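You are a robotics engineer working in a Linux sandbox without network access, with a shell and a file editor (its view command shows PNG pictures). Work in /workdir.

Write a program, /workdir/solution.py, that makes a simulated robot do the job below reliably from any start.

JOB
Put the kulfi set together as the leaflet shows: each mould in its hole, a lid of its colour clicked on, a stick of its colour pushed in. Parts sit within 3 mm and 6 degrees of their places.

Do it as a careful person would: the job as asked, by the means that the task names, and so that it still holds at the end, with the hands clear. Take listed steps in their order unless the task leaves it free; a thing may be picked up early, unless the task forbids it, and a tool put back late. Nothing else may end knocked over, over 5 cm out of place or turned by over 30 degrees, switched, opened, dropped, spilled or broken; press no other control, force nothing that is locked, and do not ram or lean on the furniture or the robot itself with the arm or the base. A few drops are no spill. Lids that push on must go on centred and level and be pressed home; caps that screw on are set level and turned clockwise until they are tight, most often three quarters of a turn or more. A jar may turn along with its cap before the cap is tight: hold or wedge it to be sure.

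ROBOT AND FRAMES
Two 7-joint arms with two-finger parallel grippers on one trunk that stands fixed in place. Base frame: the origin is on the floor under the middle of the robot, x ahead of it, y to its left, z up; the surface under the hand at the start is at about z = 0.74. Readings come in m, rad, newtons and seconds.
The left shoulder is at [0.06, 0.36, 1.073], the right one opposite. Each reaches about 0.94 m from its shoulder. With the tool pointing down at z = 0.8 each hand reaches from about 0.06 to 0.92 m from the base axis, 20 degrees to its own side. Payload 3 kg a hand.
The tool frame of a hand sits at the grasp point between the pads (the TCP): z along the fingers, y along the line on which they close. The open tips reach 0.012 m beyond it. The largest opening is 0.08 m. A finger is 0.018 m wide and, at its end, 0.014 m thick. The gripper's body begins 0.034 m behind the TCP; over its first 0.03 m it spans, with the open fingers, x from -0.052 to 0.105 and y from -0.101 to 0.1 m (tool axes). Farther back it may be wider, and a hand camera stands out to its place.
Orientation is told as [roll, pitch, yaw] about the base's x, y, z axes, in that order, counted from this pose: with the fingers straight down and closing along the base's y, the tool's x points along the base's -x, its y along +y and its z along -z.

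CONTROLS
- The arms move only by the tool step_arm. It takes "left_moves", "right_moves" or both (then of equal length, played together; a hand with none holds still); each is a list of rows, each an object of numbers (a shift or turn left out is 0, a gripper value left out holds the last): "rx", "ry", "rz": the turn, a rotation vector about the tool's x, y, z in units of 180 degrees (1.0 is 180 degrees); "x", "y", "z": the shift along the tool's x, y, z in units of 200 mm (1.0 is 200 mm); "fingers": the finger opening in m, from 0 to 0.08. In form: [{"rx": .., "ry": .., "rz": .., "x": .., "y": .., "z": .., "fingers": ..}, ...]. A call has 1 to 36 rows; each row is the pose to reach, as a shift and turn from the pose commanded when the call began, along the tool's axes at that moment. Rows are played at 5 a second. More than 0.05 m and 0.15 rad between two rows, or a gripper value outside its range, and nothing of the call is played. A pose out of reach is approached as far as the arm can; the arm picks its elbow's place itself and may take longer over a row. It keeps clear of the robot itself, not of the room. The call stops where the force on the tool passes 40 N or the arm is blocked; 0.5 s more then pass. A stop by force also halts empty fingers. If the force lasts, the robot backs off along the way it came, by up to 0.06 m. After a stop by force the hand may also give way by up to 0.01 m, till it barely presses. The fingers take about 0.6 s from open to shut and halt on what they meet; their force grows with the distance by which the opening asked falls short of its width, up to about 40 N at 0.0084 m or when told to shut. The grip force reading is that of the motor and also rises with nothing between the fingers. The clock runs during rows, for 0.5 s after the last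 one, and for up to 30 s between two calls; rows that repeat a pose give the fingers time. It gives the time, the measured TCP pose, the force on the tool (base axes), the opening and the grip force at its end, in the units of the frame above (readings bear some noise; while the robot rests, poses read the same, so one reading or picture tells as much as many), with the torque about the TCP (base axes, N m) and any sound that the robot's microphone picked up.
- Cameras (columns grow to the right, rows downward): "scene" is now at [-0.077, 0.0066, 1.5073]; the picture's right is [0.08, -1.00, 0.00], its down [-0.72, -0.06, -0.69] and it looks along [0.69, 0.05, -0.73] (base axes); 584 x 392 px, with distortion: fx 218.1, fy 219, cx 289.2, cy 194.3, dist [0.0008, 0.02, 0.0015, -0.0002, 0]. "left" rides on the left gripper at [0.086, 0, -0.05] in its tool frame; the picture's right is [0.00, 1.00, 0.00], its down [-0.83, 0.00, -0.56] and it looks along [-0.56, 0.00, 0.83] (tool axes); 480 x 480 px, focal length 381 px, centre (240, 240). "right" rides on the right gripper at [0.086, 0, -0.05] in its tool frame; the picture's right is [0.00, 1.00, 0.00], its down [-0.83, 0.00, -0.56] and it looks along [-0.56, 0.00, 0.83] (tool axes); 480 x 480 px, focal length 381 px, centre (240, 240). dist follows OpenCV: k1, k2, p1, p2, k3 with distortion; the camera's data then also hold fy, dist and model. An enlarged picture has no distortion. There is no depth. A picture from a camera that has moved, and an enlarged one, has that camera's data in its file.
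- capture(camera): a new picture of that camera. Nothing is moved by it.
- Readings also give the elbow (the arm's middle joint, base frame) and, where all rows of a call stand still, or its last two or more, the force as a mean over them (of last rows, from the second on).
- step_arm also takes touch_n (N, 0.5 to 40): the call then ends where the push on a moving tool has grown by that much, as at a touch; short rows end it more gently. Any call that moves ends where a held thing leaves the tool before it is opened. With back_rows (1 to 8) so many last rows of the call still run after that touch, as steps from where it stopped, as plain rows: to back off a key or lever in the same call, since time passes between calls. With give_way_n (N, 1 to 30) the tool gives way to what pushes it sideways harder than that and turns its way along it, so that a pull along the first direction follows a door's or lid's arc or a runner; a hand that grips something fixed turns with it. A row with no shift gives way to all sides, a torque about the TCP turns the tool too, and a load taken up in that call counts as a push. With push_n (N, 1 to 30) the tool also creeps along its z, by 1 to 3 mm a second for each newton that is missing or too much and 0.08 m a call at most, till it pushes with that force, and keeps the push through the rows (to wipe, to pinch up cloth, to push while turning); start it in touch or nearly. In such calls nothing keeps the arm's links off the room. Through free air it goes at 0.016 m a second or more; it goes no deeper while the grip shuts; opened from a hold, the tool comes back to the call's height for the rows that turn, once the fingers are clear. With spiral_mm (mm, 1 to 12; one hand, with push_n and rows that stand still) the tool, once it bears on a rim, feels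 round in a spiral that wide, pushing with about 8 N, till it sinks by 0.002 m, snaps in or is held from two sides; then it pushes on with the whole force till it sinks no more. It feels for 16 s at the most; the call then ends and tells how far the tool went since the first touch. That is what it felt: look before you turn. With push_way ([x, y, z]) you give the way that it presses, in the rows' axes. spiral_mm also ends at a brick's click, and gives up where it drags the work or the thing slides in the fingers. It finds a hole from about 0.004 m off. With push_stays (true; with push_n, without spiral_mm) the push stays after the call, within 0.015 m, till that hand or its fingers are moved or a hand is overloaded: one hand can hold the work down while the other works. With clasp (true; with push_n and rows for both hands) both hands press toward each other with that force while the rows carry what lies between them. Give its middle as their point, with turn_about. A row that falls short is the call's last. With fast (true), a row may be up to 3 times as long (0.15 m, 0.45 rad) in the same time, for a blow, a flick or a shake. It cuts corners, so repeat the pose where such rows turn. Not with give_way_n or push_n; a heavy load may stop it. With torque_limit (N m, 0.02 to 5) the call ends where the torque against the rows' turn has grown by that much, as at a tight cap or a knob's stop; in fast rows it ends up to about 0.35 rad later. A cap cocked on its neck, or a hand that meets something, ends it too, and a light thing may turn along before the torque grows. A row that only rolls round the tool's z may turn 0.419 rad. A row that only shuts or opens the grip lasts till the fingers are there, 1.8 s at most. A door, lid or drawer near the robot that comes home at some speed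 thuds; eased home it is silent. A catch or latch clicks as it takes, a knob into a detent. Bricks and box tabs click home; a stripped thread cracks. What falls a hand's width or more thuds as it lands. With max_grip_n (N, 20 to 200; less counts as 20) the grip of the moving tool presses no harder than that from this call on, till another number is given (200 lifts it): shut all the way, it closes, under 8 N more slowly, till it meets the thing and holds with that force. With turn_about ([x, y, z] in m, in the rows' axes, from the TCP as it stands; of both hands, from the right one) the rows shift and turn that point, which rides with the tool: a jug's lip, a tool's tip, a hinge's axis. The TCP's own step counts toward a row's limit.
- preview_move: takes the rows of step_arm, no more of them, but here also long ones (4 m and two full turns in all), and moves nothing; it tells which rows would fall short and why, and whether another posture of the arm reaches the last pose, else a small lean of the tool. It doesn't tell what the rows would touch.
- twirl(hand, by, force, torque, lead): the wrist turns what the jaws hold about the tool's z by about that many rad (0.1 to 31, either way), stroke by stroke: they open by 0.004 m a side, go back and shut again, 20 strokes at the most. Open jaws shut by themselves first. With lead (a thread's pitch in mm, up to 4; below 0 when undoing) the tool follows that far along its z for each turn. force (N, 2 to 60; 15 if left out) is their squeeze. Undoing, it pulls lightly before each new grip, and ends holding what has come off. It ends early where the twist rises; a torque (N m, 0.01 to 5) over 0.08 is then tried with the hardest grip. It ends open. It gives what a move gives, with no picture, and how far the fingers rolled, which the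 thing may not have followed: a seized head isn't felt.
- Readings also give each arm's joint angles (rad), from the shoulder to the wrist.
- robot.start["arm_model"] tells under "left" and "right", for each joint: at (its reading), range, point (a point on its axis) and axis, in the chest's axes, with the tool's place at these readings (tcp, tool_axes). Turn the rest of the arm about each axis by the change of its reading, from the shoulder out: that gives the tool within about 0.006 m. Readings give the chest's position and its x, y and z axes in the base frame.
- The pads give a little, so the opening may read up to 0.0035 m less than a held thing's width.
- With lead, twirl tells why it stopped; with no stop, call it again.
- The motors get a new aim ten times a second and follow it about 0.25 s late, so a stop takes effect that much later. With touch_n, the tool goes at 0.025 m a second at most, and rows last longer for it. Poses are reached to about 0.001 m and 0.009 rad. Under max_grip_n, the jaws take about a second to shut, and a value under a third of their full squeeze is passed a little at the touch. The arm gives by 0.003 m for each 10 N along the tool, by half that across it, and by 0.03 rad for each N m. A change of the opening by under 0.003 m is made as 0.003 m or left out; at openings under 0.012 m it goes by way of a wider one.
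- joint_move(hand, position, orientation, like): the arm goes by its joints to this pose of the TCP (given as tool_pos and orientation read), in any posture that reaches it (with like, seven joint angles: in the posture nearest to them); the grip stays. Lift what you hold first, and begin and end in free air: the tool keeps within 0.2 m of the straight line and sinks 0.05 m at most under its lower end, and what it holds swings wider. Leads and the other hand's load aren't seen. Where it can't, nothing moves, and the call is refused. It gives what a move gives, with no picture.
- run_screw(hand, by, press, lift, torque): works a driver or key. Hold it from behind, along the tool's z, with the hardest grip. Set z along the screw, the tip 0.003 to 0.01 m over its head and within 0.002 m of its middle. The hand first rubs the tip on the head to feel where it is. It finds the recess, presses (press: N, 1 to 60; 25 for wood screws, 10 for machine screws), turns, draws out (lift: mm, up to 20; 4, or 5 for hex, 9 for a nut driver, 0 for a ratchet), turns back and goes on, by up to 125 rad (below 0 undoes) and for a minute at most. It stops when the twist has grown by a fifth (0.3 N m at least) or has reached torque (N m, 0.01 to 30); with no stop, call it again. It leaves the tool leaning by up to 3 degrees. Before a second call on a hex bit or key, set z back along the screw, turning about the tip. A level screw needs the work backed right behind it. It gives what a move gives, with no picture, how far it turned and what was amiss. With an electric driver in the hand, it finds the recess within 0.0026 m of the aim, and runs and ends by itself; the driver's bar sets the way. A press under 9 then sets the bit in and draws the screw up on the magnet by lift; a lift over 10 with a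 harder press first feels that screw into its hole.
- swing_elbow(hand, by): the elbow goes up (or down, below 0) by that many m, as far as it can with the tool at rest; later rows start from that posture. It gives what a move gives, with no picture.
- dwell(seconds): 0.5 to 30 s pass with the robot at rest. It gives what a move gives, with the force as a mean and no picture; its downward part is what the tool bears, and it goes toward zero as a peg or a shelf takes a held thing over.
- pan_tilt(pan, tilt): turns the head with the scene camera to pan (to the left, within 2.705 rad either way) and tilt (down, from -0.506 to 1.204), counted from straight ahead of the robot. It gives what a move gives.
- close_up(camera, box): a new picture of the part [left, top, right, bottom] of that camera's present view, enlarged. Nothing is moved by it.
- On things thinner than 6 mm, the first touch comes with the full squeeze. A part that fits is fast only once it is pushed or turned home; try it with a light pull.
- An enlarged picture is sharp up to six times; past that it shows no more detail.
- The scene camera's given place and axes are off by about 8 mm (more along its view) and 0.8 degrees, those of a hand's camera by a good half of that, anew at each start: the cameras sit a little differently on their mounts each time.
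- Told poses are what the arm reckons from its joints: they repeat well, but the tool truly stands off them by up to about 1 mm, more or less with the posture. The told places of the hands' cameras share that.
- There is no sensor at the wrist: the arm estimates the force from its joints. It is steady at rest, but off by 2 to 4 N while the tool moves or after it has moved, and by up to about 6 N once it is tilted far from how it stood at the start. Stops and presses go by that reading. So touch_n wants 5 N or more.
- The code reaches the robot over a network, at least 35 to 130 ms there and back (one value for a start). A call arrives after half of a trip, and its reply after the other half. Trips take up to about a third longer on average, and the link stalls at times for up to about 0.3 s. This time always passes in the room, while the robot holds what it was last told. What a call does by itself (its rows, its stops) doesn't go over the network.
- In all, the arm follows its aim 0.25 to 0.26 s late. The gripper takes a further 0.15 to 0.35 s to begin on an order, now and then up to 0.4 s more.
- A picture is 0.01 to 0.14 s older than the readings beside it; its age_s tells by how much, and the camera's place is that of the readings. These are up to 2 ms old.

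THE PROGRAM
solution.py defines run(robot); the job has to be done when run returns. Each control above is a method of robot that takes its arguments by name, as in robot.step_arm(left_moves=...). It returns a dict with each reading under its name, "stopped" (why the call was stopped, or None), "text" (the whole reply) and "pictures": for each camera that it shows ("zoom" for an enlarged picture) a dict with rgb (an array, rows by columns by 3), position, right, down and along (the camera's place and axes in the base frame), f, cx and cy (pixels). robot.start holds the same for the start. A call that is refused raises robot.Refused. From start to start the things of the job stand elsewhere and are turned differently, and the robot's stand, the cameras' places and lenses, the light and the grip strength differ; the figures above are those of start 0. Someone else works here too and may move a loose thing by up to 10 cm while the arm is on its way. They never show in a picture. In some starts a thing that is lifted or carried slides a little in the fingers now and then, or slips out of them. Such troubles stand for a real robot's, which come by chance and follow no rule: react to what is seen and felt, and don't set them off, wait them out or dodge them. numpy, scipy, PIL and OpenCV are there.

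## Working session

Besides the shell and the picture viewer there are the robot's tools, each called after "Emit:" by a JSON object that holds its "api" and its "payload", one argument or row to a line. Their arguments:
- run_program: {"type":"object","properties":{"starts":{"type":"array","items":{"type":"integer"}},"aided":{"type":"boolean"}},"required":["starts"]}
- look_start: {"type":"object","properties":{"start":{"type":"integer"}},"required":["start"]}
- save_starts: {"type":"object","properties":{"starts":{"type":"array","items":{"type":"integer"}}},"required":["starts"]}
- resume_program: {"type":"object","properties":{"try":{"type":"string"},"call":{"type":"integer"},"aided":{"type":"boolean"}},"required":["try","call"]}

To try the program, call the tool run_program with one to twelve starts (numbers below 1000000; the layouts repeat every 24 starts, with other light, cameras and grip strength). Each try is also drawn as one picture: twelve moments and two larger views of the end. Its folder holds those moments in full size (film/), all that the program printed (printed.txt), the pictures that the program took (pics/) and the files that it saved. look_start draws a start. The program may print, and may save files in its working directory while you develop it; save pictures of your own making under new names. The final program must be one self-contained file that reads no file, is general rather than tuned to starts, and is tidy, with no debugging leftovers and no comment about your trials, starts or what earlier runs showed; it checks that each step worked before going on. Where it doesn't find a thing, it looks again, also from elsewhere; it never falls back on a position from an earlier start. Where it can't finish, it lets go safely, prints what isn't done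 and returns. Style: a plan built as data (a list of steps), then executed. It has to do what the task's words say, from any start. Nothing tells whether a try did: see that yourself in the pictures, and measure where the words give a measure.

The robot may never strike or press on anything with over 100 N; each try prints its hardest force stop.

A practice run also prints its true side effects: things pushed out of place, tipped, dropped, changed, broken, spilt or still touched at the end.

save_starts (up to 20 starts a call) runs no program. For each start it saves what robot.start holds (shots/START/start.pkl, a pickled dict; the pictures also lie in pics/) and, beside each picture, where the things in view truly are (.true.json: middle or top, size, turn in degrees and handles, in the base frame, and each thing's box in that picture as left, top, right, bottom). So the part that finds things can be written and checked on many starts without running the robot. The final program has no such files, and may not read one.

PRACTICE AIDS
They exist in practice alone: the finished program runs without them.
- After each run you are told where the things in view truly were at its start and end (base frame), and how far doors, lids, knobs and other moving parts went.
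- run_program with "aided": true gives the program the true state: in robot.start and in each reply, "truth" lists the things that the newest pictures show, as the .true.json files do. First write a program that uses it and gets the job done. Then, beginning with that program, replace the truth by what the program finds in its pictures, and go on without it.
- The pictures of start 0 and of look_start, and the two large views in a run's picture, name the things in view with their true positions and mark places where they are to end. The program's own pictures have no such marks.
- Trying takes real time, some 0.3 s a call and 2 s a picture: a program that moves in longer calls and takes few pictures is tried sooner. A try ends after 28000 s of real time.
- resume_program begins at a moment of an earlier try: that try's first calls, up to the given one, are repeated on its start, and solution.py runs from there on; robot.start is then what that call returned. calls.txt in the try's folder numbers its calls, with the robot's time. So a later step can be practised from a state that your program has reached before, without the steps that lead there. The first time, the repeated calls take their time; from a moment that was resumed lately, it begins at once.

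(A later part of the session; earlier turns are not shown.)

```bash
cd /workdir && cat src/c_arms.py src/d_planner.py
```

```text
# ---------------------------------------------------------------- the arms

DOWN = np.diag([-1.0, 1.0, -1.0])   # the tool's axes with the fingers straight down
WRIST_BACK, WRIST_ASIDE, ARM_LENGTH = 0.207, 0.088, 0.719
ROLL_RANGE = 2.865                  # of the wrist, either way from its middle
TOUCH = 7.0                         # N


def tool_axes(yaw, tilt=0.0, roll=0.0):
    """The fingers point down, tilted toward the heading `yaw`; the camera trails behind them."""
    angles = np.stack(np.broadcast_arrays(yaw, -np.asarray(tilt), roll), -1)
    turns = Rotation.from_euler("ZYX", angles.reshape(-1, 3)).as_matrix()
    return turns.reshape(*angles.shape, 3) @ DOWN


def lattice(xs, ys, zs):
    axes = [np.linspace(a, b, int(np.ceil((b - a) / 0.011)) + 1) for a, b in (xs, ys, zs)]
    return np.array(list(itertools.product(*axes)))


def finger_cloud(opening):
    boxes = [lattice((-0.0095, 0.0095), (0.0, 0.0145), (-0.007, 0.012)),
             lattice((-0.0105, 0.0105), (0.018, 0.018), (-0.016, -0.016)),
             lattice((-0.0105, 0.0105), (0.016, 0.026), (-0.034, -0.026))]
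    finger = np.vstack(boxes) + [0, opening / 2, 0]
    return np.vstack([finger, finger * [1, -1, 1]])


BODY_CLOUD = np.vstack([
    lattice((-0.021, 0.021), (-0.102, 0.102), (-0.034, -0.034)),
    *[lattice((x, x), (-0.102, 0.102), (z, z)) for x in (-0.032, 0.032) for z in (-0.06, -0.09)],
    lattice((-0.052, -0.030), (-0.018, 0.018), (-0.044, -0.044)),
    lattice((-0.052, -0.052), (-0.018, 0.018), (-0.086, -0.055)),
    lattice((0.032, 0.096), (-0.016, 0.016), (-0.047, -0.047)),
    lattice((0.108, 0.108), (-0.016, 0.016), (-0.088, -0.058)),
    circle(0.048, -0.11, 20), circle(0.06, -0.16, 20), circle(0.06, -0.22, 20)])


class Hand:
    def __init__(self, robot, side):
        self.robot, self.side = robot, side
        self.sign = 1 if side == "left" else -1
        self.shoulder = np.array([0.06, 0.36 * self.sign, 1.073])
        self.mount = np.zeros(6)
        self.load = None   # the part that it holds, in the tool's axes
        self.width = 0.0   # of the load, between the fingers
        self.heard = ""
        self._read(robot.start)

    def _read(self, reply):
        axes = Rotation.from_euler("xyz", reply[f"{self.side}_orientation"]).as_matrix() @ DOWN
        self.pose = Pose(np.array(reply[f"{self.side}_tool_pos"], float), axes)
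        self.gap = reply[f"{self.side}_finger_gap"]
        self.joints = reply[f"{self.side}_joint angles"]

    def _play(self, rows, **options):
        return self._note(self.robot.step_arm(**{f"{self.side}_moves": rows}, **options))

    def _note(self, reply):
        self._read(reply)
        self.heard += str(reply.get("heard") or "")
        if self.load and self.gap < self.width - 0.007:
            name, self.load = self.load.name, None
            raise Moved(f"the {name} slipped out of the fingers")
        return reply["stopped"]

    @property
    def held(self):
        return self.pose.to_base(self.load)

    def look(self, scene):
        picture = self.robot.capture(camera=self.side)["pictures"][self.side]
        view = View(picture, self.mount, self.gap, scene, self.load)
        self.pose = view.tool
        return view

    def spare_reach(self, at, axes):
        along = axes[..., 2]
        wrist = at - WRIST_BACK * along - self.shoulder
        ahead = np.sum(wrist * along, -1)
        return ARM_LENGTH - np.hypot(ahead, length(wrist - ahead[..., None] * along) - WRIST_ASIDE)

    def in_reach(self, pose):
        """The pose, drawn toward the shoulder as far as the arm needs."""
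        while self.spare_reach(pose.at, pose.axes) < 0.012:
            pose = pose.shifted(0.005 * unit(self.shoulder - pose.at) * [1, 1, 0])
        return pose

    @property
    def winding(self):
        """How far the upper arm has turned about itself."""
        return abs(self.joints[2])

    def unwind(self):
        """Brings the elbow back over the line from the shoulder to the hand, which points down in free air."""
        swung = -bearing(self.pose.at - self.shoulder)
        self._note(self.robot.joint_move(hand=self.side, position=self.pose.at.tolist(), orientation=[0, 0, 0],
                                         like=[swung, -0.2, 0, 2.3, 0, 1.0, swung]))

    def easy_yaw(self, at):
        """The yaw in the middle of the wrist's range."""
        return bearing(at - self.shoulder) - self.sign * np.pi / 4

    def fingers(self, opening, force=200):
        self._play([{"fingers": opening}], max_grip_n=force)

    def follow(self, poses, step=0.045, fingers=None, **options):
        """Moves in straight lines through the poses; tells why it stopped, or None."""
        line = []
        for start, end in zip([self.pose] + poses, poses):
            twist = start.turn_to(end)
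            count = int(max(length(end.at - start.at) / step, length(twist) / 0.14)) + 1
            line += [Pose(start.at + (end.at - start.at) * share, start.axes @ turn(twist * share))
                     for share in np.arange(1, count + 1) / count]
        self.heard = ""
        while line:
            count = next((k for k, pose in enumerate(line[:36]) if length(self.pose.turn_to(pose)) > 2.8), 36)
            rows = []
            for pose in line[:count]:
                values = np.r_[(pose.at - self.pose.at) @ self.pose.axes / 0.2, self.pose.turn_to(pose) / np.pi]
                rows.append(dict(zip(("x", "y", "z", "rx", "ry", "rz"), values.tolist())))
                if fingers is not None:
                    rows[-1]["fingers"] = fingers
            stopped = self._play(rows, **options)
            if stopped:
                return stopped
            line = line[count:]
        return None

    def go(self, poses, within=0.004, **options):
        """Follows the poses and makes sure that the last is reached."""
        goal = poses[-1]
        for _ in range(3):
            stopped = self.follow(poses, **options)
            if stopped:
                raise Moved(f"the {self.side} hand {stopped}")
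            if length(goal.at - self.pose.at) < within and length(self.pose.turn_to(goal)) < 0.015:
                return
            poses = [goal]
        if length(goal.at - self.pose.at) > max(2 * within, 0.002):
            raise Trouble(f"the {self.side} hand fell short of its goal")

    def lower(self, goal):
        """Feels its way down to the goal, and stays just clear of what it meets there."""
        if length((goal.at - self.pose.at)[:2]) > 0.006:
            self.go([goal.at_height(self.pose.at[2])])
        if self.follow([goal], touch_n=TOUCH):
            if self.pose.at[2] - goal.at[2] > 0.003:
                raise Moved(f"the {self.side} hand met something on its way down")
            self.follow([self.pose.shifted(0.001 * UP)])

    def over(self, pose, floor):
        """The pose, raised till the hand and its load are above the floor."""
        cloud = np.vstack([finger_cloud(0.08), BODY_CLOUD, *(pieces(self.load) if self.load else [])])
        return pose.at_height(max(pose.at[2], floor - (cloud @ pose.axes[2]).min()))

    def travel(self, goal, things, fingers=None):
        """Rises above the things, goes across and comes down at the goal."""
        floor = floor_over(things)
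        ends, turning = [], []
        for pose in (self.pose, goal):
            yaw, pitch, roll = Rotation.from_matrix(pose.axes @ DOWN).as_euler("ZYX")
            at, easy = self.over(pose, floor).at, self.easy_yaw(pose.at)
            out = (at - self.shoulder) * [1, 1, 0]
            ends.append(np.r_[at, easy + wrap(yaw - easy), -pitch, roll])
            turning.append(np.r_[at - unit(out) * max(0, length(out) - 0.73), ends[-1][3], 0, 0])
        for marks in (ends, [ends[0], *turning, ends[1]]):   # straight, or by where it turns freely
            line = []
            for start, end in zip(marks, marks[1:]):
                count = int(max(length(end[:3] - start[:3]) / 0.04, length(end[3:] - start[3:]) / 0.13)) + 1
                line += [self.over(Pose(mark[:3], tool_axes(*mark[3:])), floor)
                         for mark in np.linspace(start, end, count + 1)[bool(line):]]
            at, axes = np.array([pose.at for pose in line]), np.array([pose.axes for pose in line])
            room = clearance(at[:, None] + BODY_CLOUD @ np.swapaxes(axes, 1, 2), things).min(1)
            ease = np.minimum(self.spare_reach(at, axes), room)
            if ease.min() > min(0.02, ease[0], ease[-1]) - 0.002:
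                break
        self.go([line[0]] + line + [line[-1], goal], fingers=fingers)

    def placing(self, goal, axes):
        """The pose, turned little from `axes`, that brings the load to the goal."""
        axes = swing(axes @ self.load.axis, goal.axis) @ axes
        return Pose(goal.foot - axes @ self.load.foot, axes)


# ---------------------------------------------------------------- planning grasps

PICK_MARGIN, RELEASE_MARGIN = 0.007, 0.004   # between a finger and the part
STAND_OPENING = 0.055                        # puts a finger in each of two holes
TILTS = np.radians(np.arange(-60, 61, 2.5))
YAWS = np.radians(np.arange(0, 360, 10))
FALLEN = 0.1                                 # a part that leans more is not upright


def awkwardness(hand, at, yaws, tilts, opening, things):
    """A cost for each pose of the hand: infinite out of reach or in collision, near 0 at ease."""
    axes = tool_axes(yaws, tilts)
    at = np.broadcast_to(at, axes.shape[:-1])
    reach = hand.spare_reach(at, axes)
    roll = np.abs(wrap(yaws - hand.easy_yaw(at)))
    possible = (reach > 0.003) & (roll < ROLL_RANGE - 0.3)
    room = np.zeros(reach.shape)
    if possible.any():
        body, tips = (at[possible, None] + cloud @ np.swapaxes(axes[possible], 1, 2)
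                      for cloud in (BODY_CLOUD, finger_cloud(opening)))
        above_table = body[..., 2].min(1) - TABLE
        room[possible] = np.min([clearance(body, things).min(1) - 0.002,
                                 clearance(tips, things).min(1), above_table], axis=0)
    cost = (2 * (1 - room / 0.014).clip(0) ** 2 + 2 * (1 - reach / 0.035).clip(0) ** 2
            + 2 * tilts ** 2 + 0.02 * roll ** 2)
    return np.where(possible & (room > 0.002), cost, np.inf)


@dataclass
class Grasp:
    hand: Hand
    cost: float
    pose: Pose
    width: float
    load: Thing


@dataclass
class Transfer:
    """A grasp, and the tool's axes when it has brought the part to the goal."""
    grasp: Grasp
    cost: float
    goal: Thing
    axes: np.ndarray


def grips(part):
    """Where fingers take a part: (point, width, how far beyond the TCP, what the tips stay above, cost)."""
    ground = heights(part)[0]
    ground = TABLE if ground < TABLE + 0.004 else ground
    if part.kind == "stick":
        return [(part.at(0.076), 0.013, 0.0, ground, 0.0)]
    if part.kind == "mould":
        return [(part.at(0.072), 0.042, 0.0, ground, 0.0) if part.lean < 2.3 else
                (part.at(0.018), 0.031, 0.0, ground, 0.0)]
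    if part.lean > FALLEN:
        return [(part.at(0.0055), 0.050, 0.007, ground, 0.0)]
    return [(part.at(0.0085), 0.050, 0.0, ground, 0.0), (part.at(0.015), 0.016, 0.0, ground + 0.010, 1.2)]


def grasps(hand, part, things):
    """For every tilt of the hand, its easiest grasps of the part."""
    tilts = TILTS[::2] if part.lean < FALLEN else TILTS
    if np.sin(part.lean) < FALLEN:
        choices = [YAWS]
    else:   # the fingers close across the part's axis
        choices = bearing(part.axis) + np.array([[0], [np.pi]])
    found = []
    for (point, width, depth, ground, extra), yaws in itertools.product(grips(part), choices):
        axes = tool_axes(yaws, tilts[:, None])
        at = point - depth * axes[..., 2]
        lowest = ground + 0.0018 + 0.012 * np.cos(tilts) + 0.009 * np.abs(np.sin(tilts))
        at[..., 2] = np.maximum(at[..., 2], lowest[:, None])
        costs = awkwardness(hand, at, yaws, tilts[:, None], width + 2 * PICK_MARGIN, things) + extra
        for row, column in enumerate(costs.argmin(1)):
            if np.isfinite(costs[row, column]):
                pose = Pose(at[row, column], axes[row, column])
                found.append(Grasp(hand, costs[row, column], pose, width, pose.to_tool(part)))
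    return found


def best_transfer(options, goal, things):
    """The easiest way to the goal, of which the place and the lean count, with one of the grasps."""
    best = None
    for grasp in sorted(options, key=lambda option: option.cost):
        if best and best.cost < grasp.cost:
            break
        upright = np.arctan2(-grasp.load.axis[0], -grasp.load.axis[2])
        tilt = upright - np.sign(upright) * goal.lean
        if abs(tilt) <= TILTS.max():
            axes = tool_axes(YAWS, tilt)
            at = goal.middle - axes @ grasp.load.middle
            costs = grasp.cost + awkwardness(grasp.hand, at, YAWS, tilt, grasp.width + 2 * RELEASE_MARGIN, things)
            k = costs.argmin()
            if costs[k] < (best.cost if best else np.inf):
                axis = heading(YAWS[k]) * np.sign(upright) * np.sin(goal.lean) + UP * np.cos(goal.lean)
                best = Transfer(grasp, costs[k], goal.posed(goal.middle, axis), axes[k])
    return best


def cheapest(options):
    return min(filter(None, options), key=lambda option: option.cost, default=None)


def stand_rim(foot, yaw):
    """Points round the foot of the stand, for any number of its places."""
    edge = lattice((-STAND_HALF[0], STAND_HALF[0]), (-STAND_HALF[1], STAND_HALF[1]), (0, 0))
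    edge = edge[np.isclose(np.abs(edge[:, :2]), STAND_HALF).any(1)][::2]
    return foot[..., None, :] + edge @ np.swapaxes(tool_axes(yaw) @ DOWN, -1, -2)


def stand_way(stand, shift, twist):
    """The stand's places on its way: the feet and the yaws."""
    shares = np.linspace(0, 1, 9)
    return stand.foot + shares[:, None] * shift, stand.yaw + shares * twist


def plan_stand(stand, hands, fixtures, parts):
    """Where both hands reach all holes with ease: the shift, the twist and the parts in the way."""
    steps = np.arange(-12, 13) * 0.015
    moves = np.array([(x, y, 0, twist) for x in steps[steps < 0.05] for y in steps
                      for twist in np.radians(np.arange(-90, 91, 10))])
    holes = np.c_[HOLES, np.zeros(len(HOLES))] @ np.swapaxes(tool_axes(stand.yaw + moves[:, 3]) @ DOWN, 1, 2)
    holes += (stand.foot + moves[:, :3])[:, None]
    costs = 3 * length(moves[:, :3]) + 0.15 * np.abs(moves[:, 3]) + 0.3 * (length(moves) > 1e-6)
    for hand in hands:
        costs += np.mean(((length((holes - hand.shoulder)[..., :2]) - 0.77).clip(0) / 0.035) ** 2, axis=1)
    rims = stand_rim(stand.foot + moves[:, :3], stand.yaw + moves[:, 3])
    front = min(thing.foot[0] for thing in fixtures + parts) - 0.02
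    costs[(clearance(rims, fixtures).min(1) < 0.014) | (rims[..., 0].min(1) < front)] += 1e3
    still = length(moves).argmin()
    best = costs[still] % 1e3, np.zeros(3), 0.0, []
    for k in np.argsort(costs)[:1500]:
        if costs[k] >= best[0]:
            break
        feet, yaws = stand_way(stand, moves[k, :3], moves[k, 3])
        rims = stand_rim(feet, yaws)
        room = clearance(rims, fixtures).min(1)
        if room[1:].min() < min(0.012, room[0]):
            continue
        swept = [replace(stand, foot=foot, axes=turn(UP * yaw)) for foot, yaw in zip(feet[1:], yaws[1:])]
        room = clearance(np.array([part.middle for part in parts]) * [1, 1, 0], swept, 0.1)
        blocking = [part for part, free in zip(parts, room) if free < RADIUS[part.kind] + 0.012]
        if costs[k] + 0.5 * len(blocking) < best[0]:
            best = costs[k] + 0.5 * len(blocking), moves[k, :3], moves[k, 3], blocking
    return best[1:]


def plan_stand_grasp(stand, shift, twist, hands, things):
    """A hand and its poses that carry the stand along its way by a web between two holes."""
    feet, yaws = stand_way(stand, shift, twist)
    options = []
    for hand, (a, b), sense, tilt in itertools.product(hands, itertools.combinations(HOLES, 2), (1, -1),
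                                                       np.radians([0, 10, 20, -10, -20])):
        if length(a - b) < 0.08:
            web = np.r_[(a + b) / 2, HEIGHT["stand"]]
            at = feet + tool_axes(yaws) @ DOWN @ web
            tool_yaws = yaws + bearing(a - b) + sense * np.pi / 2
            rolls = wrap(tool_yaws - hand.easy_yaw(at))
            if np.abs(np.diff(rolls)).max() < 1:
                cost = awkwardness(hand, at, tool_yaws, np.array(tilt), STAND_OPENING, things).max() + 8 * length(web[:2])
                options.append((cost, hand, [Pose(*pose) for pose in zip(at, tool_axes(tool_yaws, tilt))]))
    cost, hand, poses = min(options, key=lambda option: option[0])
    if not np.isfinite(cost):
        raise Trouble("no hand can take the stand")
    return hand, poses
```

```bash
cd /workdir && cat src/e_job.py
```

```text
# ---------------------------------------------------------------- looking at the table

# Views of the whole table, for the left hand: the camera's x and y, and the yaw (degrees).
SURVEY = [(0.46, 0.00, 0), (0.60, 0.10, 10), (0.62, 0.32, 0), (0.50, 0.50, -10), (0.44, 0.26, 0)]
# Views round a point: yaw and tilt (degrees), how far to miss it (ahead, left), the tool's height.
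ROUND_VIEWS = [(-70, 0, -0.03, 0, 0.15), (-30, -20, 0, 0.04, 0.16), (0, 12, -0.05, -0.03, 0.15),
               (35, -20, 0.02, -0.03, 0.19), (70, 0, 0, 0.03, 0.14), (0, 0, -0.06, 0, 0.21)]
SURE = 0.5                                       # the support that shows a thing to be there
IN_HAND = [0.005, 0.002, 0.005, 0.03, 0.2, 0]    # the slack of a held part, in the tool's axes
IN_SEAT = [0.0007, 0.0007, 0.004, 0.02, 0.02, 0]
KINDS = list(SHAPES)


class Bench:
    """What is known of the table, and the ways to find it out."""

    def __init__(self, robot):
        self.robot = robot
        self.hands = [Hand(robot, "left"), Hand(robot, "right")]
        self.stand = self.rack = self.leaflet = None
        self.colours = []               # of the holes, in the order of HOLES
        self.parts = {}                 # those in sight that no hand holds, by kind and colour
        self.home = set()
        self.spots = np.zeros((0, 3))   # places on the table where a part may be put down
        self.surveys = 0
        self.surveyed = False           # nothing has been touched since the last survey

    def things(self, but=None):
        things = [self.stand, self.rack, self.leaflet, *self.parts.values()]
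        return [thing for thing in things if thing and thing.key != but]

    def loose(self, *kinds):
        return [part for key, part in self.parts.items() if key not in self.home and part.kind in kinds]

    def round_seat(self, key):
        """The things that a hand has to keep clear of when it fits the part."""
        return [thing for thing in self.things(but=key) if thing.colour != key[1] or thing.key not in self.home]

    def holder(self):
        return next((hand for hand in self.hands if hand.load), None)

    def seat(self, key):
        kind, colour = key
        foot = self.stand.to_base(np.r_[HOLES[self.colours.index(colour)], SEATED_FOOT[kind]])
        return Thing(kind, colour, foot, sunk=0.0 if kind == "lid" else ENTRY[kind])

    def set_stand(self, stand):
        """While it is empty, the leaflet's top row goes to its far side."""
        yaw = stand.yaw + np.pi * (not self.home and stand.axes[0, 1] < 0)
        self.stand = replace(stand, foot=np.r_[stand.foot[:2], TABLE], axes=turn(UP * yaw))
        self.parts.update({key: self.seat(key) for key in self.home})

    def park(self, hand):
        """Takes a hand out of the way; with a load it stays over the table."""
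        rest = np.array([0.36, 0.55 * hand.sign, 1.12])
        if hand.load:
            rest = self.spots[length(self.spots - [0.55, 0.8 * hand.sign, TABLE]).argmin()] + 0.28 * UP
        if length(hand.pose.at - rest) > 0.02:
            hand.travel(Pose(rest, DOWN), self.things())
        if hand.winding > 0.4:
            hand.unwind()

    def travel(self, hand, goal, fingers=None):
        self.park(self.hands[hand is self.hands[0]])
        if hand.winding > 1.4:
            self.park(hand)
        hand.travel(goal, self.things(), fingers)

    def look(self, hand):
        return hand.look(self.things())

    def survey(self):
        """Pictures of the whole table, each time from somewhat else."""
        ahead, tilt = [(0.0, -14), (0.04, -8), (-0.04, -22)][self.surveys % 3]
        self.surveys += 1
        views = []
        for hand in sorted(self.hands, key=lambda hand: -hand.pose.at[0]):
            for x, y, yaw in SURVEY:
                axes = tool_axes(np.radians(yaw) * hand.sign, np.radians(tilt))
                camera = np.array([x + ahead, 0.02 + y * hand.sign, 1.21])
                self.travel(hand, Pose(camera - axes @ CAMERA_AT, axes), None if hand.load else 0.08)
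                views.append(hand.look([]))
        return views

    def look_round(self, hand, point):
        """Close pictures of a point from several sides."""
        views = []
        for yaw, tilt, ahead, left, height in ROUND_VIEWS:
            yaw = np.clip(np.radians(yaw), *(hand.easy_yaw(point) + np.radians([-120, 120])))
            axes = tool_axes(yaw, np.radians(tilt))
            sight, camera = axes @ CAMERA_AXES[:, 2], axes @ CAMERA_AT
            at = point + turn(UP * yaw) @ [ahead, left, 0] - camera
            at += sight * (TABLE + height - at[2]) / sight[2]
            for back in (0.0, 0.04, 0.08, 0.14):
                pose = hand.over(Pose(at - back * unit(at - hand.shoulder), axes), floor_over(self.things()))
                room = clearance(pose.at + BODY_CLOUD @ axes.T, self.things()).min()
                if min(hand.spare_reach(pose.at, axes), room) > 0.015:
                    self.travel(hand, pose, None if hand.load else 0.08)
                    views.append(hand.look([]))
                    break
        return views

    def learn_table(self):
        """Calibrates the hand cameras on what they see, reads the leaflet and finds the set."""
        far = self.survey()
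        stand = find_stand(far)
        maps = paint_maps(far, [stand])
        parts = [find_upright(key, far, maps) for key in itertools.product(KINDS[:2], COLOURS)]
        parts = [part for part in parts if part]
        if not parts:
            raise Trouble("no parts are in sight")
        close = []
        for hand in self.hands[::-1]:
            nearest = min(parts, key=lambda part: length(part.foot - [0.62, 0.27 * hand.sign, TABLE]))
            close.append(self.look_round(hand, nearest.middle))
        views = far + close[0] + close[1]
        things = fit([stand] + parts, views, resting, (0.012, 0.008, 0.005, 0.003, 0.0015, 0.001), mounts=True)
        for own in close:
            supports = [thing.support for thing in fit(things, own, resting, (0.003, 0.0015, 0.001, 0.001), mounts=True)]
            if sum(share > 0.7 for share in supports) < 2:
                raise Trouble("the cameras could not be calibrated")

        readings = [reading for reading in map(read_leaflet, views) if reading]
        if not readings or any(colours != readings[0][0] for colours, _ in readings):
            raise Trouble("the leaflet could not be read")
        self.colours, self.leaflet = readings[0]
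        self.set_stand(things[0])
        self.parts = {}
        self.find_all(far)
        hull = cv2.convexHull(np.float32([thing.foot[:2] for thing in self.things()]))
        self.spots = np.array([(x, y, TABLE) for x in np.arange(*WORK_AREA[:2], 0.02)
                               for y in np.arange(*WORK_AREA[2:], 0.02)
                               if cv2.pointPolygonTest(hull, (x, y), True) > -0.01])

    def find_all(self, views):
        """Makes sure of everything that is known, and looks for the rest."""
        self.rack = find_rack(views)
        self.find_stand_again(views)
        for view in views:
            view.scene = [self.stand, self.rack]
        kept = fit(self.loose(*KINDS), views, resting) if self.loose(*KINDS) else []
        self.parts = {part.key: part for part in kept if part.support > SURE}
        self.check_seated(views)
        maps = paint_maps(views, self.things())
        for key in self.missing():
            part = find_upright(key, views, maps)
            if part and part.support > (SURE if key[0] == "stick" else 0.65):
                self.parts[key] = part
        for key in self.missing():
            self.search(key, views)
        self.surveyed = True

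    def missing(self):
        held = [hand.load.key for hand in self.hands if hand.load]
        return [key for key in itertools.product(KINDS, COLOURS) if key not in self.parts and key not in held]

    def find_stand_again(self, views):
        """Of its old place and the likeliest new one, either way round, the one that it and its parts bear out."""
        found = find_stand(views)
        options = []
        for stand in (self.stand, found, replace(found, axes=turn(UP * np.pi) @ found.axes)):
            self.set_stand(stand)
            for view in views:
                view.scene = [self.stand] + [self.seat(key) for key in self.home]
            self.set_stand(fit([self.stand], views, resting, (0.003, 0.0015, 0.001))[0])
            seated = [support(self.seat(key), views, 0.003) for key in self.home]
            options.append((self.stand.support + sum(seated), self.stand))
        evidence, stand = max(options, key=lambda option: option[0])
        self.set_stand(stand)
        if evidence < SURE:
            raise Moved("the stand was not found")

    def check_seated(self, views):
        """Strikes off the parts, from the top of each stack down, that do not show in their seats."""
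        for key in sorted(self.home, key=lambda key: -KINDS.index(key[0])):
            if key[0] != "mould" or ("lid", key[1]) not in self.home:
                for view in views:
                    view.scene = [self.stand] + [self.seat(other) for other in self.home]
                seat = self.seat(key)
                part = fit([seat], views, [0.002, 0.002, 0.002, 0.02, 0.02, 0], (0.003, 0.0015, 0.001))[0]
                if part.support < 0.8 * SURE or length(part.foot - seat.foot) > 0.006:
                    self.home.remove(key)
        self.parts.update({key: self.seat(key) for key in self.home})

    def search(self, key, views):
        """Looks closely at each unexplained spot of the part's colour."""
        for point in find_paint(key[1], views, paint_maps(views, self.things())):
            hand = min(self.hands, key=lambda hand: length(point - hand.shoulder) + 0.15 * bool(hand.load))
            close = self.look_round(hand, point)
            part = find_fallen(key, point, close, paint_maps(close, self.things()))
            if part and part.support > 0.8 * SURE:
                self.parts[key] = part
                return

    def sight(self, hand, thing, needed=True):
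        """The thing as a new picture shows it.  Unless it is needed, it may be hidden."""
        view = self.look(hand)
        if not needed and view.shows(np.vstack(pieces(thing)), thing.key).mean() < 0.4:
            return thing
        seen = fit([thing], [view], close_by)[0]
        if seen.support < SURE:
            raise Moved(f"the {thing.name} is not where it was")
        view.scene = self.things(but=thing.key) + [seen]
        if needed and not self.surveyed and stray_paint(view, seen.middle):
            raise Moved(f"something has come near the {thing.name}")
        return seen

    def measure_load(self, hand, view):
        """Measures how the part sits in the fingers, also after it has slid or turned there."""
        held, axes = hand.held, hand.pose.axes
        best = fit([held], [view], IN_HAND, frame=axes)[0]
        if best.support < 0.8:
            guesses = [best]
            for x, z, angle in itertools.product((-0.007, 0, 0.007), (-0.006, 0.003, 0.012), (-0.3, 0, 0.3)):
                pose = Pose(hand.pose.at + axes @ [x, 0, z], axes @ turn([0, angle, 0]))
                guesses.append(pose.to_base(hand.load))
            guesses = fit(guesses, [view], IN_HAND, (0.008, 0.006, 0.003, 0.0015, 0.001), axes)
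            other = max(guesses, key=lambda guess: guess.support)
            best = other if other.support > best.support + 0.05 else best
        if best.support < SURE:
            raise Trouble(f"the {held.name} does not show in the fingers")
        # A glossy mould fades into what lies behind it, so only a clearly better fit counts.
        if held.kind != "mould" or best.support > support(held, [view]) + 0.12:
            hand.load = hand.pose.to_tool(best)

    def has_slid(self, hand):
        view = self.look(hand)
        return support(view.held, [view]) < SURE

    def measure_seat(self, key, view):
        """Where the part has to go: a mould by the stand, the others by the part that takes them."""
        seat = self.seat(key)
        below = self.stand if key[0] == "mould" else self.seat((KINDS[KINDS.index(key[0]) - 1], key[1]))
        seen = fit([below], [view], close_by)[0]
        if seen.support < SURE:
            raise Moved(f"the {below.name} is not where it was")
        if key[0] == "mould":
            self.set_stand(seen)
        return replace(seat, foot=seen.to_base((seat.foot - below.foot) @ below.axes))


# ---------------------------------------------------------------- handling

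GRIP_FORCE = {"mould": 28, "lid": 200, "stick": 200}           # N; 200 is the full squeeze
PRESS_FORCE = {"mould": 10, "lid": 26, "stick": 14}
LOOK_HEIGHT = {"mould": 0.107, "lid": 0.075, "stick": 0.107}   # of a held part over its seat
# Where a part is tried in turn: off its measured seat, along the hand's heading and across it.
TRIES = [(0, 0), (0, 0), (0.0012, 0), (-0.0012, 0), (0, 0.0012), (0, -0.0012)]


class Job(Bench):
    """The ways to take parts and to fit them."""

    def backed(self, hand, pose, height):
        """The pose drawn back along the fingers, to where the camera sees its place from above the things."""
        height = max(height, hand.over(pose, floor_over(self.things())).at[2] - pose.at[2])
        return hand.in_reach(pose.shifted(pose.axes[:, 2] * height / pose.axes[2, 2]))

    def rise(self, hand):
        hand.go([hand.over(hand.pose, floor_over(self.things()))], step=0.025)

    def pick(self, grasp):
        hand, pose, part = grasp.hand, grasp.pose, self.parts[grasp.load.key]
        self.travel(hand, self.backed(hand, pose, 0.09), grasp.width + 2 * PICK_MARGIN)
        for stage, height in enumerate((max(heights(part)[1] + 0.028, pose.at[2]), pose.at[2], None)):
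            seen = self.sight(hand, part, needed=stage == 0)
            between = (pose.at - part.foot) @ part.axis
            pose = pose.shifted((seen.at(between) - part.at(between)) * [1, 1, 0])
            part = self.parts[part.key] = seen
            if height:
                hand.lower(pose.at_height(height))
        if length((pose.at - hand.pose.at)[:2]) > 0.001:
            hand.lower(pose.at_height(hand.pose.at[2]))
        self.surveyed = False
        hand.fingers(0.0, GRIP_FORCE[part.kind])
        if not -0.005 < hand.gap - grasp.width < 0.002:
            hand.fingers(grasp.width + 2 * PICK_MARGIN)
            raise Moved(f"the fingers did not close on the {part.name}")
        load = hand.pose.to_tool(replace(self.parts.pop(part.key), sunk=0.0))
        load.foot[1] -= load.at(between)[1]
        hand.load, hand.width = load, grasp.width
        self.rise(hand)
        self.measure_load(hand, self.look(hand))

    def release(self, hand):
        part, hand.load = hand.held, None
        self.parts[part.key] = part
        hand.fingers(hand.width + 2 * RELEASE_MARGIN)
        self.rise(hand)

    def put_down(self, transfer):
        """Sets the load down on the table."""
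        hand, goal = transfer.grasp.hand, transfer.goal
        self.travel(hand, self.backed(hand, hand.placing(goal, transfer.axes), 0.09))
        view = self.look(hand)
        self.measure_load(hand, view)
        if not self.surveyed and stray_paint(view, goal.middle):
            raise Moved(f"something lies where the {goal.name} was to go")
        pose = hand.placing(goal, transfer.axes)
        hand.lower(pose.shifted(0.008 * UP))
        hand.follow([pose.shifted(-0.006 * UP)], step=0.003, touch_n=TOUCH)
        self.surveyed = False
        self.release(hand)
        self.parts[goal.key] = self.sight(hand, goal)

    def let_go(self, hand):
        """Leaves the load, however it is held, on the freest spot of the table."""
        room = clearance(self.spots, self.things(), 0.14) - (length((self.spots - hand.shoulder)[:, :2]) > 0.75)
        pose = Pose(self.spots[room.argmax()], DOWN)
        self.travel(hand, hand.over(pose, floor_over(self.things())))
        hand.follow([hand.over(pose, TABLE - 0.01)], step=0.01, touch_n=TOUCH)
        self.release(hand)

    def insert(self, transfer):
        """Lines the load up with its seat, lowers it in, presses it home and looks at it."""
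        hand, key = transfer.grasp.hand, transfer.goal.key
        kind = key[0]
        yaw = turn(UP * bearing(transfer.axes[:, 1]))
        for ahead, across in TRIES:
            look = self.backed(hand, hand.placing(self.seat(key), transfer.axes), LOOK_HEIGHT[kind])
            if kind == "stick":   # so that it does not show against its own lid
                look = hand.in_reach(look.shifted(0.035 * yaw[:, 0] * np.sign(yaw[:, 0] @ (hand.shoulder - look.at))))
            self.travel(hand, look)
            view = self.look(hand)
            self.measure_load(hand, view)
            seat = self.measure_seat(key, view)
            pose = hand.placing(seat, transfer.axes).shifted(yaw @ [across, ahead, 0])
            if angle_between(pose.axes[:, 2], transfer.axes[:, 2]) > 0.1:
                return   # it has turned in the fingers, so the way has to be planned anew
            above = pose.at_height(hand.pose.at[2])
            hand.go([above, above, pose.shifted(UP * (ENTRY[kind] + 0.008))], within=0.0005, step=0.02)
            if kind == "lid" and self.has_slid(hand):
                continue
            if hand.follow([pose.shifted(-0.008 * UP)], step=0.01, touch_n=TOUCH):
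                if hand.held.foot[2] - seat.foot[2] < (0.004 if kind == "lid" else 0.012):
                    break
        else:
            raise Trouble(f"the {seat.name} does not go in")
        self.surveyed = False
        clicked = self.press(hand, PRESS_FORCE[kind])
        self.release(hand)
        part = self.parts[key] = fit([seat], [self.look(hand)], IN_SEAT)[0]
        if part.support < SURE:
            raise Moved(f"the {seat.name} does not show in its seat")
        if part.foot[2] - seat.foot[2] > 0.0025 or (kind == "lid" and not clicked):
            self.press_from_above(part)
        self.home.add(key)
        self.parts[key] = self.seat(key)

    @staticmethod
    def press(hand, force):
        """Presses straight down; tells whether a click has been heard."""
        heard = hand.heard
        hand.follow([hand.pose.shifted(-0.03 * UP)], step=0.0015, touch_n=force)
        return "snap" in heard + hand.heard

    def press_from_above(self, part):
        """Presses a part home with the shut fingertips."""
        things = self.things(but=part.key)
        tips = part.at(HEIGHT[part.kind])
        options = []
        for hand, tilt in itertools.product(self.hands, TILTS[::2]):
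            axes = tool_axes(YAWS, tilt)
            at = tips - axes @ [0.009 * np.sign(round(tilt, 2)), 0, 0.012]
            costs = awkwardness(hand, at, YAWS, tilt, 0.0, things)
            options.append(Grasp(hand, costs.min(), Pose(at[costs.argmin()], axes[costs.argmin()]), 0.0, part))
        best = cheapest(options)
        hand = best.hand
        self.travel(hand, self.backed(hand, best.pose, 0.06), 0.0)
        seen = self.sight(hand, part)
        hand.lower(best.pose.shifted(seen.foot - part.foot + 0.006 * UP))
        clicked = self.press(hand, PRESS_FORCE[part.kind] + 6)
        self.rise(hand)
        if part.kind == "lid" and not clicked:
            raise Trouble(f"the {part.name} did not click")

    # ------------------------------------------------------------ choosing the way

    def grasps(self, key, things):
        hand = self.holder()
        if hand:
            return [Grasp(hand, 0.0, hand.pose, hand.width, hand.load)]
        if key not in self.parts:
            raise Moved(f"the {key[1]} {key[0]} is not in sight")
        return [grasp for hand in self.hands for grasp in grasps(hand, self.parts[key], things)]

    def detour(self, key, future=()):
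        """The easiest transfer to a free spot of the table from where the part can go on."""
        things = self.things(but=key)
        options = self.grasps(key, things)
        if not options or key[0] == "stick":
            return None
        later = things + list(future)
        room = clearance(self.spots, later, 0.14)
        spans = np.array([length((self.spots - hand.shoulder)[:, :2]) for hand in self.hands])
        found = []
        for lean in (0.0, np.pi / 2):   # what lies upside down is first laid on its side
            for hand, span in zip(self.hands, spans):
                own = [grasp for grasp in options if grasp.hand is hand]
                merit = room - 0.3 * (spans.max(0) - 0.76).clip(0) - 0.3 * (span - 0.7).clip(0)
                merit[(span > 0.77) | (room < RADIUS[key[0]] + 0.025)] = -np.inf
                for _ in range(4 if own else 0):
                    spot = self.spots[merit.argmax()]
                    upright = Thing(*key, spot)
                    goal = set_on_table(upright.posed(spot, turn([0, lean, 0]) @ UP))
                    there = np.isfinite(merit.max()) and best_transfer(own, goal, things)
                    if there:
                        again = [grasp for other in self.hands for grasp in grasps(other, there.goal, later)]
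                        onward = best_transfer(again, upright if lean else self.seat(key), self.round_seat(key))
                        found.append(onward and replace(there, cost=there.cost + onward.cost + 1))
                    merit[length(self.spots - spot) < 0.07] = -np.inf
            if any(found) or (key in self.parts and self.parts[key].lean < 1.8):
                break
        return cheapest(found)

    def move_aside(self, key, future=()):
        for _ in range(2):
            transfer = self.detour(key, future)
            if not transfer:
                raise Trouble(f"found no way to move the {key[1]} {key[0]} aside")
            if self.holder():
                return self.put_down(transfer)
            self.pick(transfer.grasp)

    def free_hands(self, but=None):
        hand = self.holder()
        if hand and hand.load.key != but:
            transfer = self.detour(hand.load.key)
            self.put_down(transfer) if transfer else self.let_go(hand)

    # ------------------------------------------------------------ the steps

    def draw_stand_near(self):
        """Brings the stand to where both hands reach its holes, if they do not already."""
        self.free_hands()
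        fixtures = [self.rack, self.leaflet] + self.loose("stick")
        for _ in range(len(self.parts)):
            shift, twist, blocking = plan_stand(self.stand, self.hands, fixtures, self.loose("mould", "lid"))
            if not blocking:
                break
            way = [replace(self.stand, foot=foot, axes=turn(UP * yaw))
                   for foot, yaw in zip(*stand_way(self.stand, shift, twist))]
            self.move_aside(blocking[0].key, way[2::2])
        if length(shift) + abs(twist) < 1e-6:
            return
        hand, poses = plan_stand_grasp(self.stand, shift, twist, self.hands, self.things(but=self.stand.key))
        held = poses[0].to_tool(self.stand)
        self.travel(hand, self.backed(hand, poses[0], 0.10), STAND_OPENING)
        stand = self.stand
        for height in (0.03, 0.0):
            stand = self.sight(hand, stand)
            axes = stand.axes @ held.axes.T
            hand.lower(Pose(stand.foot - axes @ held.foot, axes).at_height(poses[0].at[2] + height))
        self.surveyed = False
        hand.fingers(0.0)
        if not 0.029 < hand.gap < 0.040:
            hand.fingers(STAND_OPENING)
            raise Moved("the fingers did not close on the stand")
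        try:
            hand.go([pose.shifted(0.004 * UP) for pose in [hand.pose] + poses[1:]], step=0.015)
            hand.follow([hand.pose.shifted(-0.012 * UP)], step=0.003, touch_n=TOUCH)
        finally:
            self.set_stand(hand.pose.to_base(held))
            hand.fingers(STAND_OPENING)
        hand.go([hand.pose.shifted(0.1 * UP)], step=0.025)
        self.set_stand(self.sight(hand, self.stand))

    def clear_stand(self):
        """Moves away the lids that the filled stand would keep the hands from."""
        self.free_hands()
        moulds = [self.seat(("mould", colour)) for colour in self.colours]
        for lid in self.loose("lid"):
            if length(lid.foot - self.stand.foot) < 0.25:
                things = [thing for thing in self.things(but=lid.key) if thing.kind != "mould"] + moulds
                if min((grasp.cost for grasp in self.grasps(lid.key, things)), default=np.inf) > 1.2:
                    transfer = self.detour(lid.key, moulds)
                    if transfer:
                        self.move_aside(lid.key, moulds)

    def assemble(self, kind, colour):
        key = kind, colour
        self.free_hands(but=key)
        if self.holder():
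            self.measure_load(self.holder(), self.look(self.holder()))
        for _ in range(10):
            direct = best_transfer(self.grasps(key, self.things(but=key)), self.seat(key), self.round_seat(key))
            transfer = direct if direct and direct.cost < 2.0 else cheapest([direct, self.detour(key)])
            if not transfer:
                break
            if not self.holder():
                self.pick(transfer.grasp)
            elif transfer is direct:
                self.insert(transfer)
            else:
                self.put_down(transfer)
            if key in self.home:
                return
        raise Trouble(f"found no way to bring the {colour} {kind} to its seat")

    def check_set(self):
        """Looks the finished set over from all round."""
        hand = min(self.hands, key=lambda hand: length(self.stand.foot - hand.shoulder))
        views = self.look_round(hand, self.stand.at(0.09))
        count = len(self.home)
        self.find_stand_again(views)
        self.check_seated(views)
        if len(self.home) < count:
            raise Moved("a part is no longer in its seat")



    def withdraw(self):
        self.free_hands()
        for hand in self.hands:
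            self.park(hand)
```

```bash
cd /workdir && cat src/f_run.py dev/tail.py dev/build.sh dev/ed.py dev/lib.py; ls dev runs | head -150
```

```text
# ---------------------------------------------------------------- the plan

ATTEMPTS = 6   # at each step


@dataclass
class Step:
    text: str
    action: callable
    part: tuple = ()   # the kind and colour of the part that it fits
    done: bool = False
    failures: int = 0

    def is_done(self, job):
        return self.part in job.home if self.part else self.done


def make_plan(colours):
    """The leaflet's steps: moulds, lids, sticks; of each the far row, then the near one, from the right."""
    order = colours[2::-1] + colours[:2:-1]
    return [Step("draw the stand into reach", Job.draw_stand_near),
            Step("clear the lids away from the stand", Job.clear_stand),
            *[Step(f"fit the {colour} {kind}", Job.assemble, (kind, colour)) for kind in KINDS for colour in order],
            Step("check the finished set", Job.check_set)]


def carry_out(job, plan):
    """Does the first open step, again and again; gives the steps that stay open."""
    look_again = False
    while True:
        remaining = [step for step in plan if not step.is_done(job)]
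        if not remaining or remaining[0].failures == ATTEMPTS:
            return remaining
        step = remaining[0]
        try:
            if look_again:
                job.find_all(job.survey())
                look_again = False
            else:
                step.action(job, *step.part)
                step.done = True
        except (Trouble, job.robot.Refused) as trouble:
            print(f"{step.text}: {trouble}")
            step.failures += 1
            look_again = job.spots.size > 0 and (isinstance(trouble, Moved) or step.failures > 1)


def run(robot):
    job = Job(robot)
    remaining = carry_out(job, [Step("find the set and read the leaflet", Job.learn_table)])
    remaining = remaining or carry_out(job, make_plan(job.colours))
    remaining += carry_out(job, [Step("let go and take the hands away", Job.withdraw)])
    print("Not done: " + "; ".join(step.text for step in remaining) if remaining else "The kulfi set is put together.")


# ================= dev logging (not in the final program)
import pickle, time, sys
np.set_printoptions(precision=1, suppress=True, linewidth=200)
_T = {}; _S = dict(clock=0, pic=0, depth=0); _VIEWS = []
import builtins
_LINES = []
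def _log(*a): _LINES.append(" ".join(map(str, (f"[{_S['clock']:.0f}s p{_S['pic']}]", *a))))
def print(*a): _log('!!', *a); builtins.print(_LINES[-1][:150])
def _true(thing):
    return _T.get("kulfi stand" if thing.kind == "stand" else thing.name)
def _err(thing):
    t = _true(thing)
    return "" if t is None else f"err{(thing.middle - t['centre']) * 1e3}"
class _Robot:
    def __init__(s, r): s.r = r; s.start = r.start; s.Refused = r.Refused
    def __getattr__(s, name):
        def call(**kw):
            o = getattr(s.r, name)(**kw)
            if 'clock' in o: _S['clock'] = o['clock']
            if name == 'capture':
                _S['pic'] += 1; _T.clear()
                for t in o.get('truth') or []: _T[t['name']] = t
            if name == 'step_arm':
                side = 'left' if 'left_moves' in kw else 'right'
                for l in o['text'].split('\n'):
                    if 'out of reach' in l: _log('   SHORT', l[:4], l[l.find('('):], o[side + '_joint angles'], o[side + '_tool_pos'], o[side + '_orientation'])
                if (o['stopped'] or o.get('heard')):
                    st = (o['stopped'] or '')
                    st = 'touch' if 'as much as was asked' in st else st
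                    _log('   stop', st, kw.get('touch_n'), 'heard', o.get('heard'), 'z %.4f' % o[side + '_tool_pos'][2], 'F', o[side + '_contact_force'], 'gap', o[side + '_finger_gap'])
            return o
        return call
def _wrap(cls, name, before=None, after=None):
    f = getattr(cls, name)
    def g(*a, **k):
        if before: before(*a, **k)
        r = f(*a, **k)
        if after: after(r, *a, **k)
        return r
    setattr(cls, name, g)
def _ang(axes):
    y, p, r = Rotation.from_matrix(axes @ DOWN).as_euler('ZYX', degrees=True); return f"yaw {y:.0f} tilt {-p:.0f}"
_wrap(Job, 'pick', before=lambda j, g: _log('PICK', g.load.name, g.hand.side, 'cost %.2f' % g.cost, 'w %.0f' % (g.width * 1e3), 'at', j.parts[g.load.key].foot * 1e3, 'lean %.0f' % np.degrees(j.parts[g.load.key].lean), _ang(g.pose.axes)))
_wrap(Hand, 'unwind', before=lambda h: _log('   unwind', h.side, h.joints))
_wrap(Bench, 'has_slid', after=lambda r, j, h: r and _log('   SLID'))
_wrap(Job, 'insert', before=lambda j, t: _log(' INSERT cost %.2f' % t.cost, t.goal.foot * 1e3, _ang(t.axes)))
_wrap(Job, 'put_down', before=lambda j, t: _log(' PUT cost %.2f' % t.cost, t.goal.foot * 1e3, 'lean %.0f' % np.degrees(t.goal.lean), _ang(t.axes)))
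_wrap(Job, 'press_from_above', before=lambda j, p: print(' PRESS ABOVE', p.name, p.foot * 1e3))
_wrap(Bench, 'sight', after=lambda r, j, hand, thing, **k: _log('   sight', thing.name, 'sup %.2f' % r.support, 'shift', (r.foot - thing.foot) * 1e3, _err(r)))
def _ml(r, j, hand, view):
    d = (hand.load.foot - _S['load'].foot) * 1e3
    _log('   load sup %.2f' % hand.load.support, 'moved %.1f' % length(d), 'foot', hand.load.foot * 1e3, 'axis', np.degrees(hand.load.axis[:2]), _err(hand.held))
_wrap(Bench, 'measure_load', before=lambda j, hand, view: _S.update(load=hand.load), after=_ml)
_wrap(Bench, 'measure_seat', after=lambda r, j, key, view: _log('   seat off', (r.foot - j.seat(key).foot) * 1e3, _err(r)[:0]))
_wrap(Bench, 'find_all', before=lambda j, v: _log('FIND ALL'), after=lambda r, j, v: _log('   found; weak', [(t.name, round(float(t.support), 2)) for t in [j.stand, j.rack] + j.loose(*KINDS) if t.support < 0.7], 'missing', j.missing(), 'home', len(j.home)))
def _se(r, j, key, v):
    p = j.parts.get(key); t = p and _true(p)
    print('SEARCH', key, p and ('sup %.2f lean %.0f' % (p.support, np.degrees(p.lean)), p.middle * 1e3, _err(p), t and t.get('tilt')))
_wrap(Bench, 'search', after=_se)
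_fit = fit
def fit(things, views, slack, *a, **k):
    r = _fit(things, views, slack, *a, **k)
    if slack is IN_SEAT: _log('   seated sup %.2f' % r[0].support, (r[0].foot - things[0].foot) * 1e3, 'lean %.1f' % np.degrees(r[0].lean))
    return r
_plan_stand = plan_stand
def plan_stand(*a):
    r = _plan_stand(*a); _log('STAND', a[0].foot * 1e3, '%.0f' % np.degrees(a[0].yaw), 'shift', r[0] * 1e3, 'twist %.0f' % np.degrees(r[1]), [p.name for p in r[2]]); return r
_look = Hand.look
def _look2(hand, scene):
    v = _look(hand, scene); _VIEWS.append(dict(n=_S['pic'], side=hand.side, gap=hand.gap, mount=hand.mount.copy(), load=hand.load and vars(hand.load).copy(), truth=dict(_T), things=[vars(t).copy() for t in _S['job'].things()])); return v
Hand.look = _look2
_make_plan = make_plan
def make_plan(colours):
    j = _S['job']
    _log('LEARNT', colours, [(h.mount * 1e3).round(1).tolist() for h in j.hands]); _log('   sup', [round(float(t.support), 2) for t in j.things()])
    pickle.dump([vars(t) for t in j.things()], open('things.pkl', 'wb'))
    return _make_plan(colours)
_wrap(Bench, '__init__', after=lambda r, j, robot: _S.update(job=j))
_run = run
def run(robot):
    t0 = time.process_time()
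    try:
        _run(_Robot(robot))
    finally:
        pickle.dump(_VIEWS, open('views.pkl', 'wb')); print('END cpu %.0f' % (time.process_time() - t0), 'home', len(_S['job'].home))
        open('log.txt', 'w').write("\n".join(_LINES) + "\n")
#!/bin/bash
cd /workdir
cat src/[a-z]_*.py > solution.py
if [ "$1" = dev ]; then cat dev/tail.py >> solution.py; fi
python -m py_compile solution.py && wc -l solution.py
def sub(f,a,b):
    s=open(f).read(); assert s.count(a)==1,(f,a,s.count(a))
    open(f,'w').write(s.replace(a,b))
H,V,A,P,J,R=[f'/workdir/src/{n}.py' for n in('a_head','b_vision','c_arms','d_planner','e_job','f_run')]
T='/workdir/dev/tail.py'
import sys,pickle,time,glob,json,os
exec(''.join(open(f).read() for f in sorted(glob.glob('/workdir/src/[a-z]_*.py'))))
np.set_printoptions(precision=2,suppress=True,linewidth=170)
class Run:
    def __init__(s,name):
        s.dir=glob.glob(f'/workdir/runs/{name}*')[0]
        s.V=pickle.load(open(s.dir+'/views.pkl','rb'))
        s.files=[f for f in sorted(glob.glob(s.dir+'/pics/*.png'),key=lambda f:int(os.path.basename(f).split('_')[0])) if not os.path.basename(f).startswith('000_')]
    def view(s,n,mount=None):
        e=s.V[n-1]; f=s.files[n-1]; p=json.load(open(f[:-3]+'json')); p['rgb']=cv2.imread(f)[...,::-1]
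        return View(p,(e['mount'].copy() if mount is None else mount),e['gap'],list(s.things(n).values()),s.load(n))
    def mounts(s): return {e['side']:e['mount'].copy() for e in s.V}
    def things(s,n): return {t.name:t for t in (Thing(**d) for d in s.V[n-1]['things'])}
    def load(s,n): return s.V[n-1]['load'] and Thing(**s.V[n-1]['load'])
    def truth(s,n): return s.V[n-1]['truth']
def overlay(v,things,scale=1,reach=0.001,tag=''):
    im=cv2.resize(np.uint8(np.clip(v.rgb*110,0,255))[...,::-1],None,fx=scale,fy=scale,interpolation=cv2.INTER_CUBIC).copy()
    for t in things:
        if t.kind in('rack','leaflet'): continue
        P,n,o,ok=find_edges(t,v,reach)
        if len(P)==0: continue
        for p,k in zip(v.project(P),ok):
            cv2.circle(im,tuple(np.int32(np.round((p+0.5)*scale-0.5))),1,(255,255,0) if k else (0,0,255),-1)
    im=im[::-1,::-1].copy(); cv2.putText(im,str(tag),(5,im.shape[0]-8),0,0.6,(0,255,255),1)
    return im
def sheet(ims,n=3,name='v'):
    ims=list(ims)
    while len(ims)%n: ims.append(np.zeros_like(ims[0]))
    cv2.imwrite(f'/workdir/dev/{name}.png',np.vstack([np.hstack(ims[i:i+n]) for i in range(0,len(ims),n)]))
dev:
a1.py
build.sh
common.py
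ed.py
lib.py
m.png
m0.png
m1.png
m2.png
m3.png
m4.png
m5.png
mont.py
mont2.py
multi.py
sheet.py
show.py
src_v2
t1.py
t10.py
t11.py
t12.py
t13.py
t14.py
t15.py
t16.py
t17.py
t18.py
t2.py
t3.py
t4.py
t5.py
t6.py
t7.py
t8.py
t9.py
tail.py
truth.txt
v.png

runs:
002_start1
004_start0
005_start0
006_start0
007_start0
008_start0
008_start1
008_start2
008_start3
009_start0
010_start1
010_start2
010_start3
010_start4
010_start5
010_start6
011_start0
011_start1
011_start2
011_start3
011_start4
011_start5
012_start4
013_start5
014_start5
015_start5
016_start0
016_start1
016_start2
016_start3
016_start4
016_start5
```

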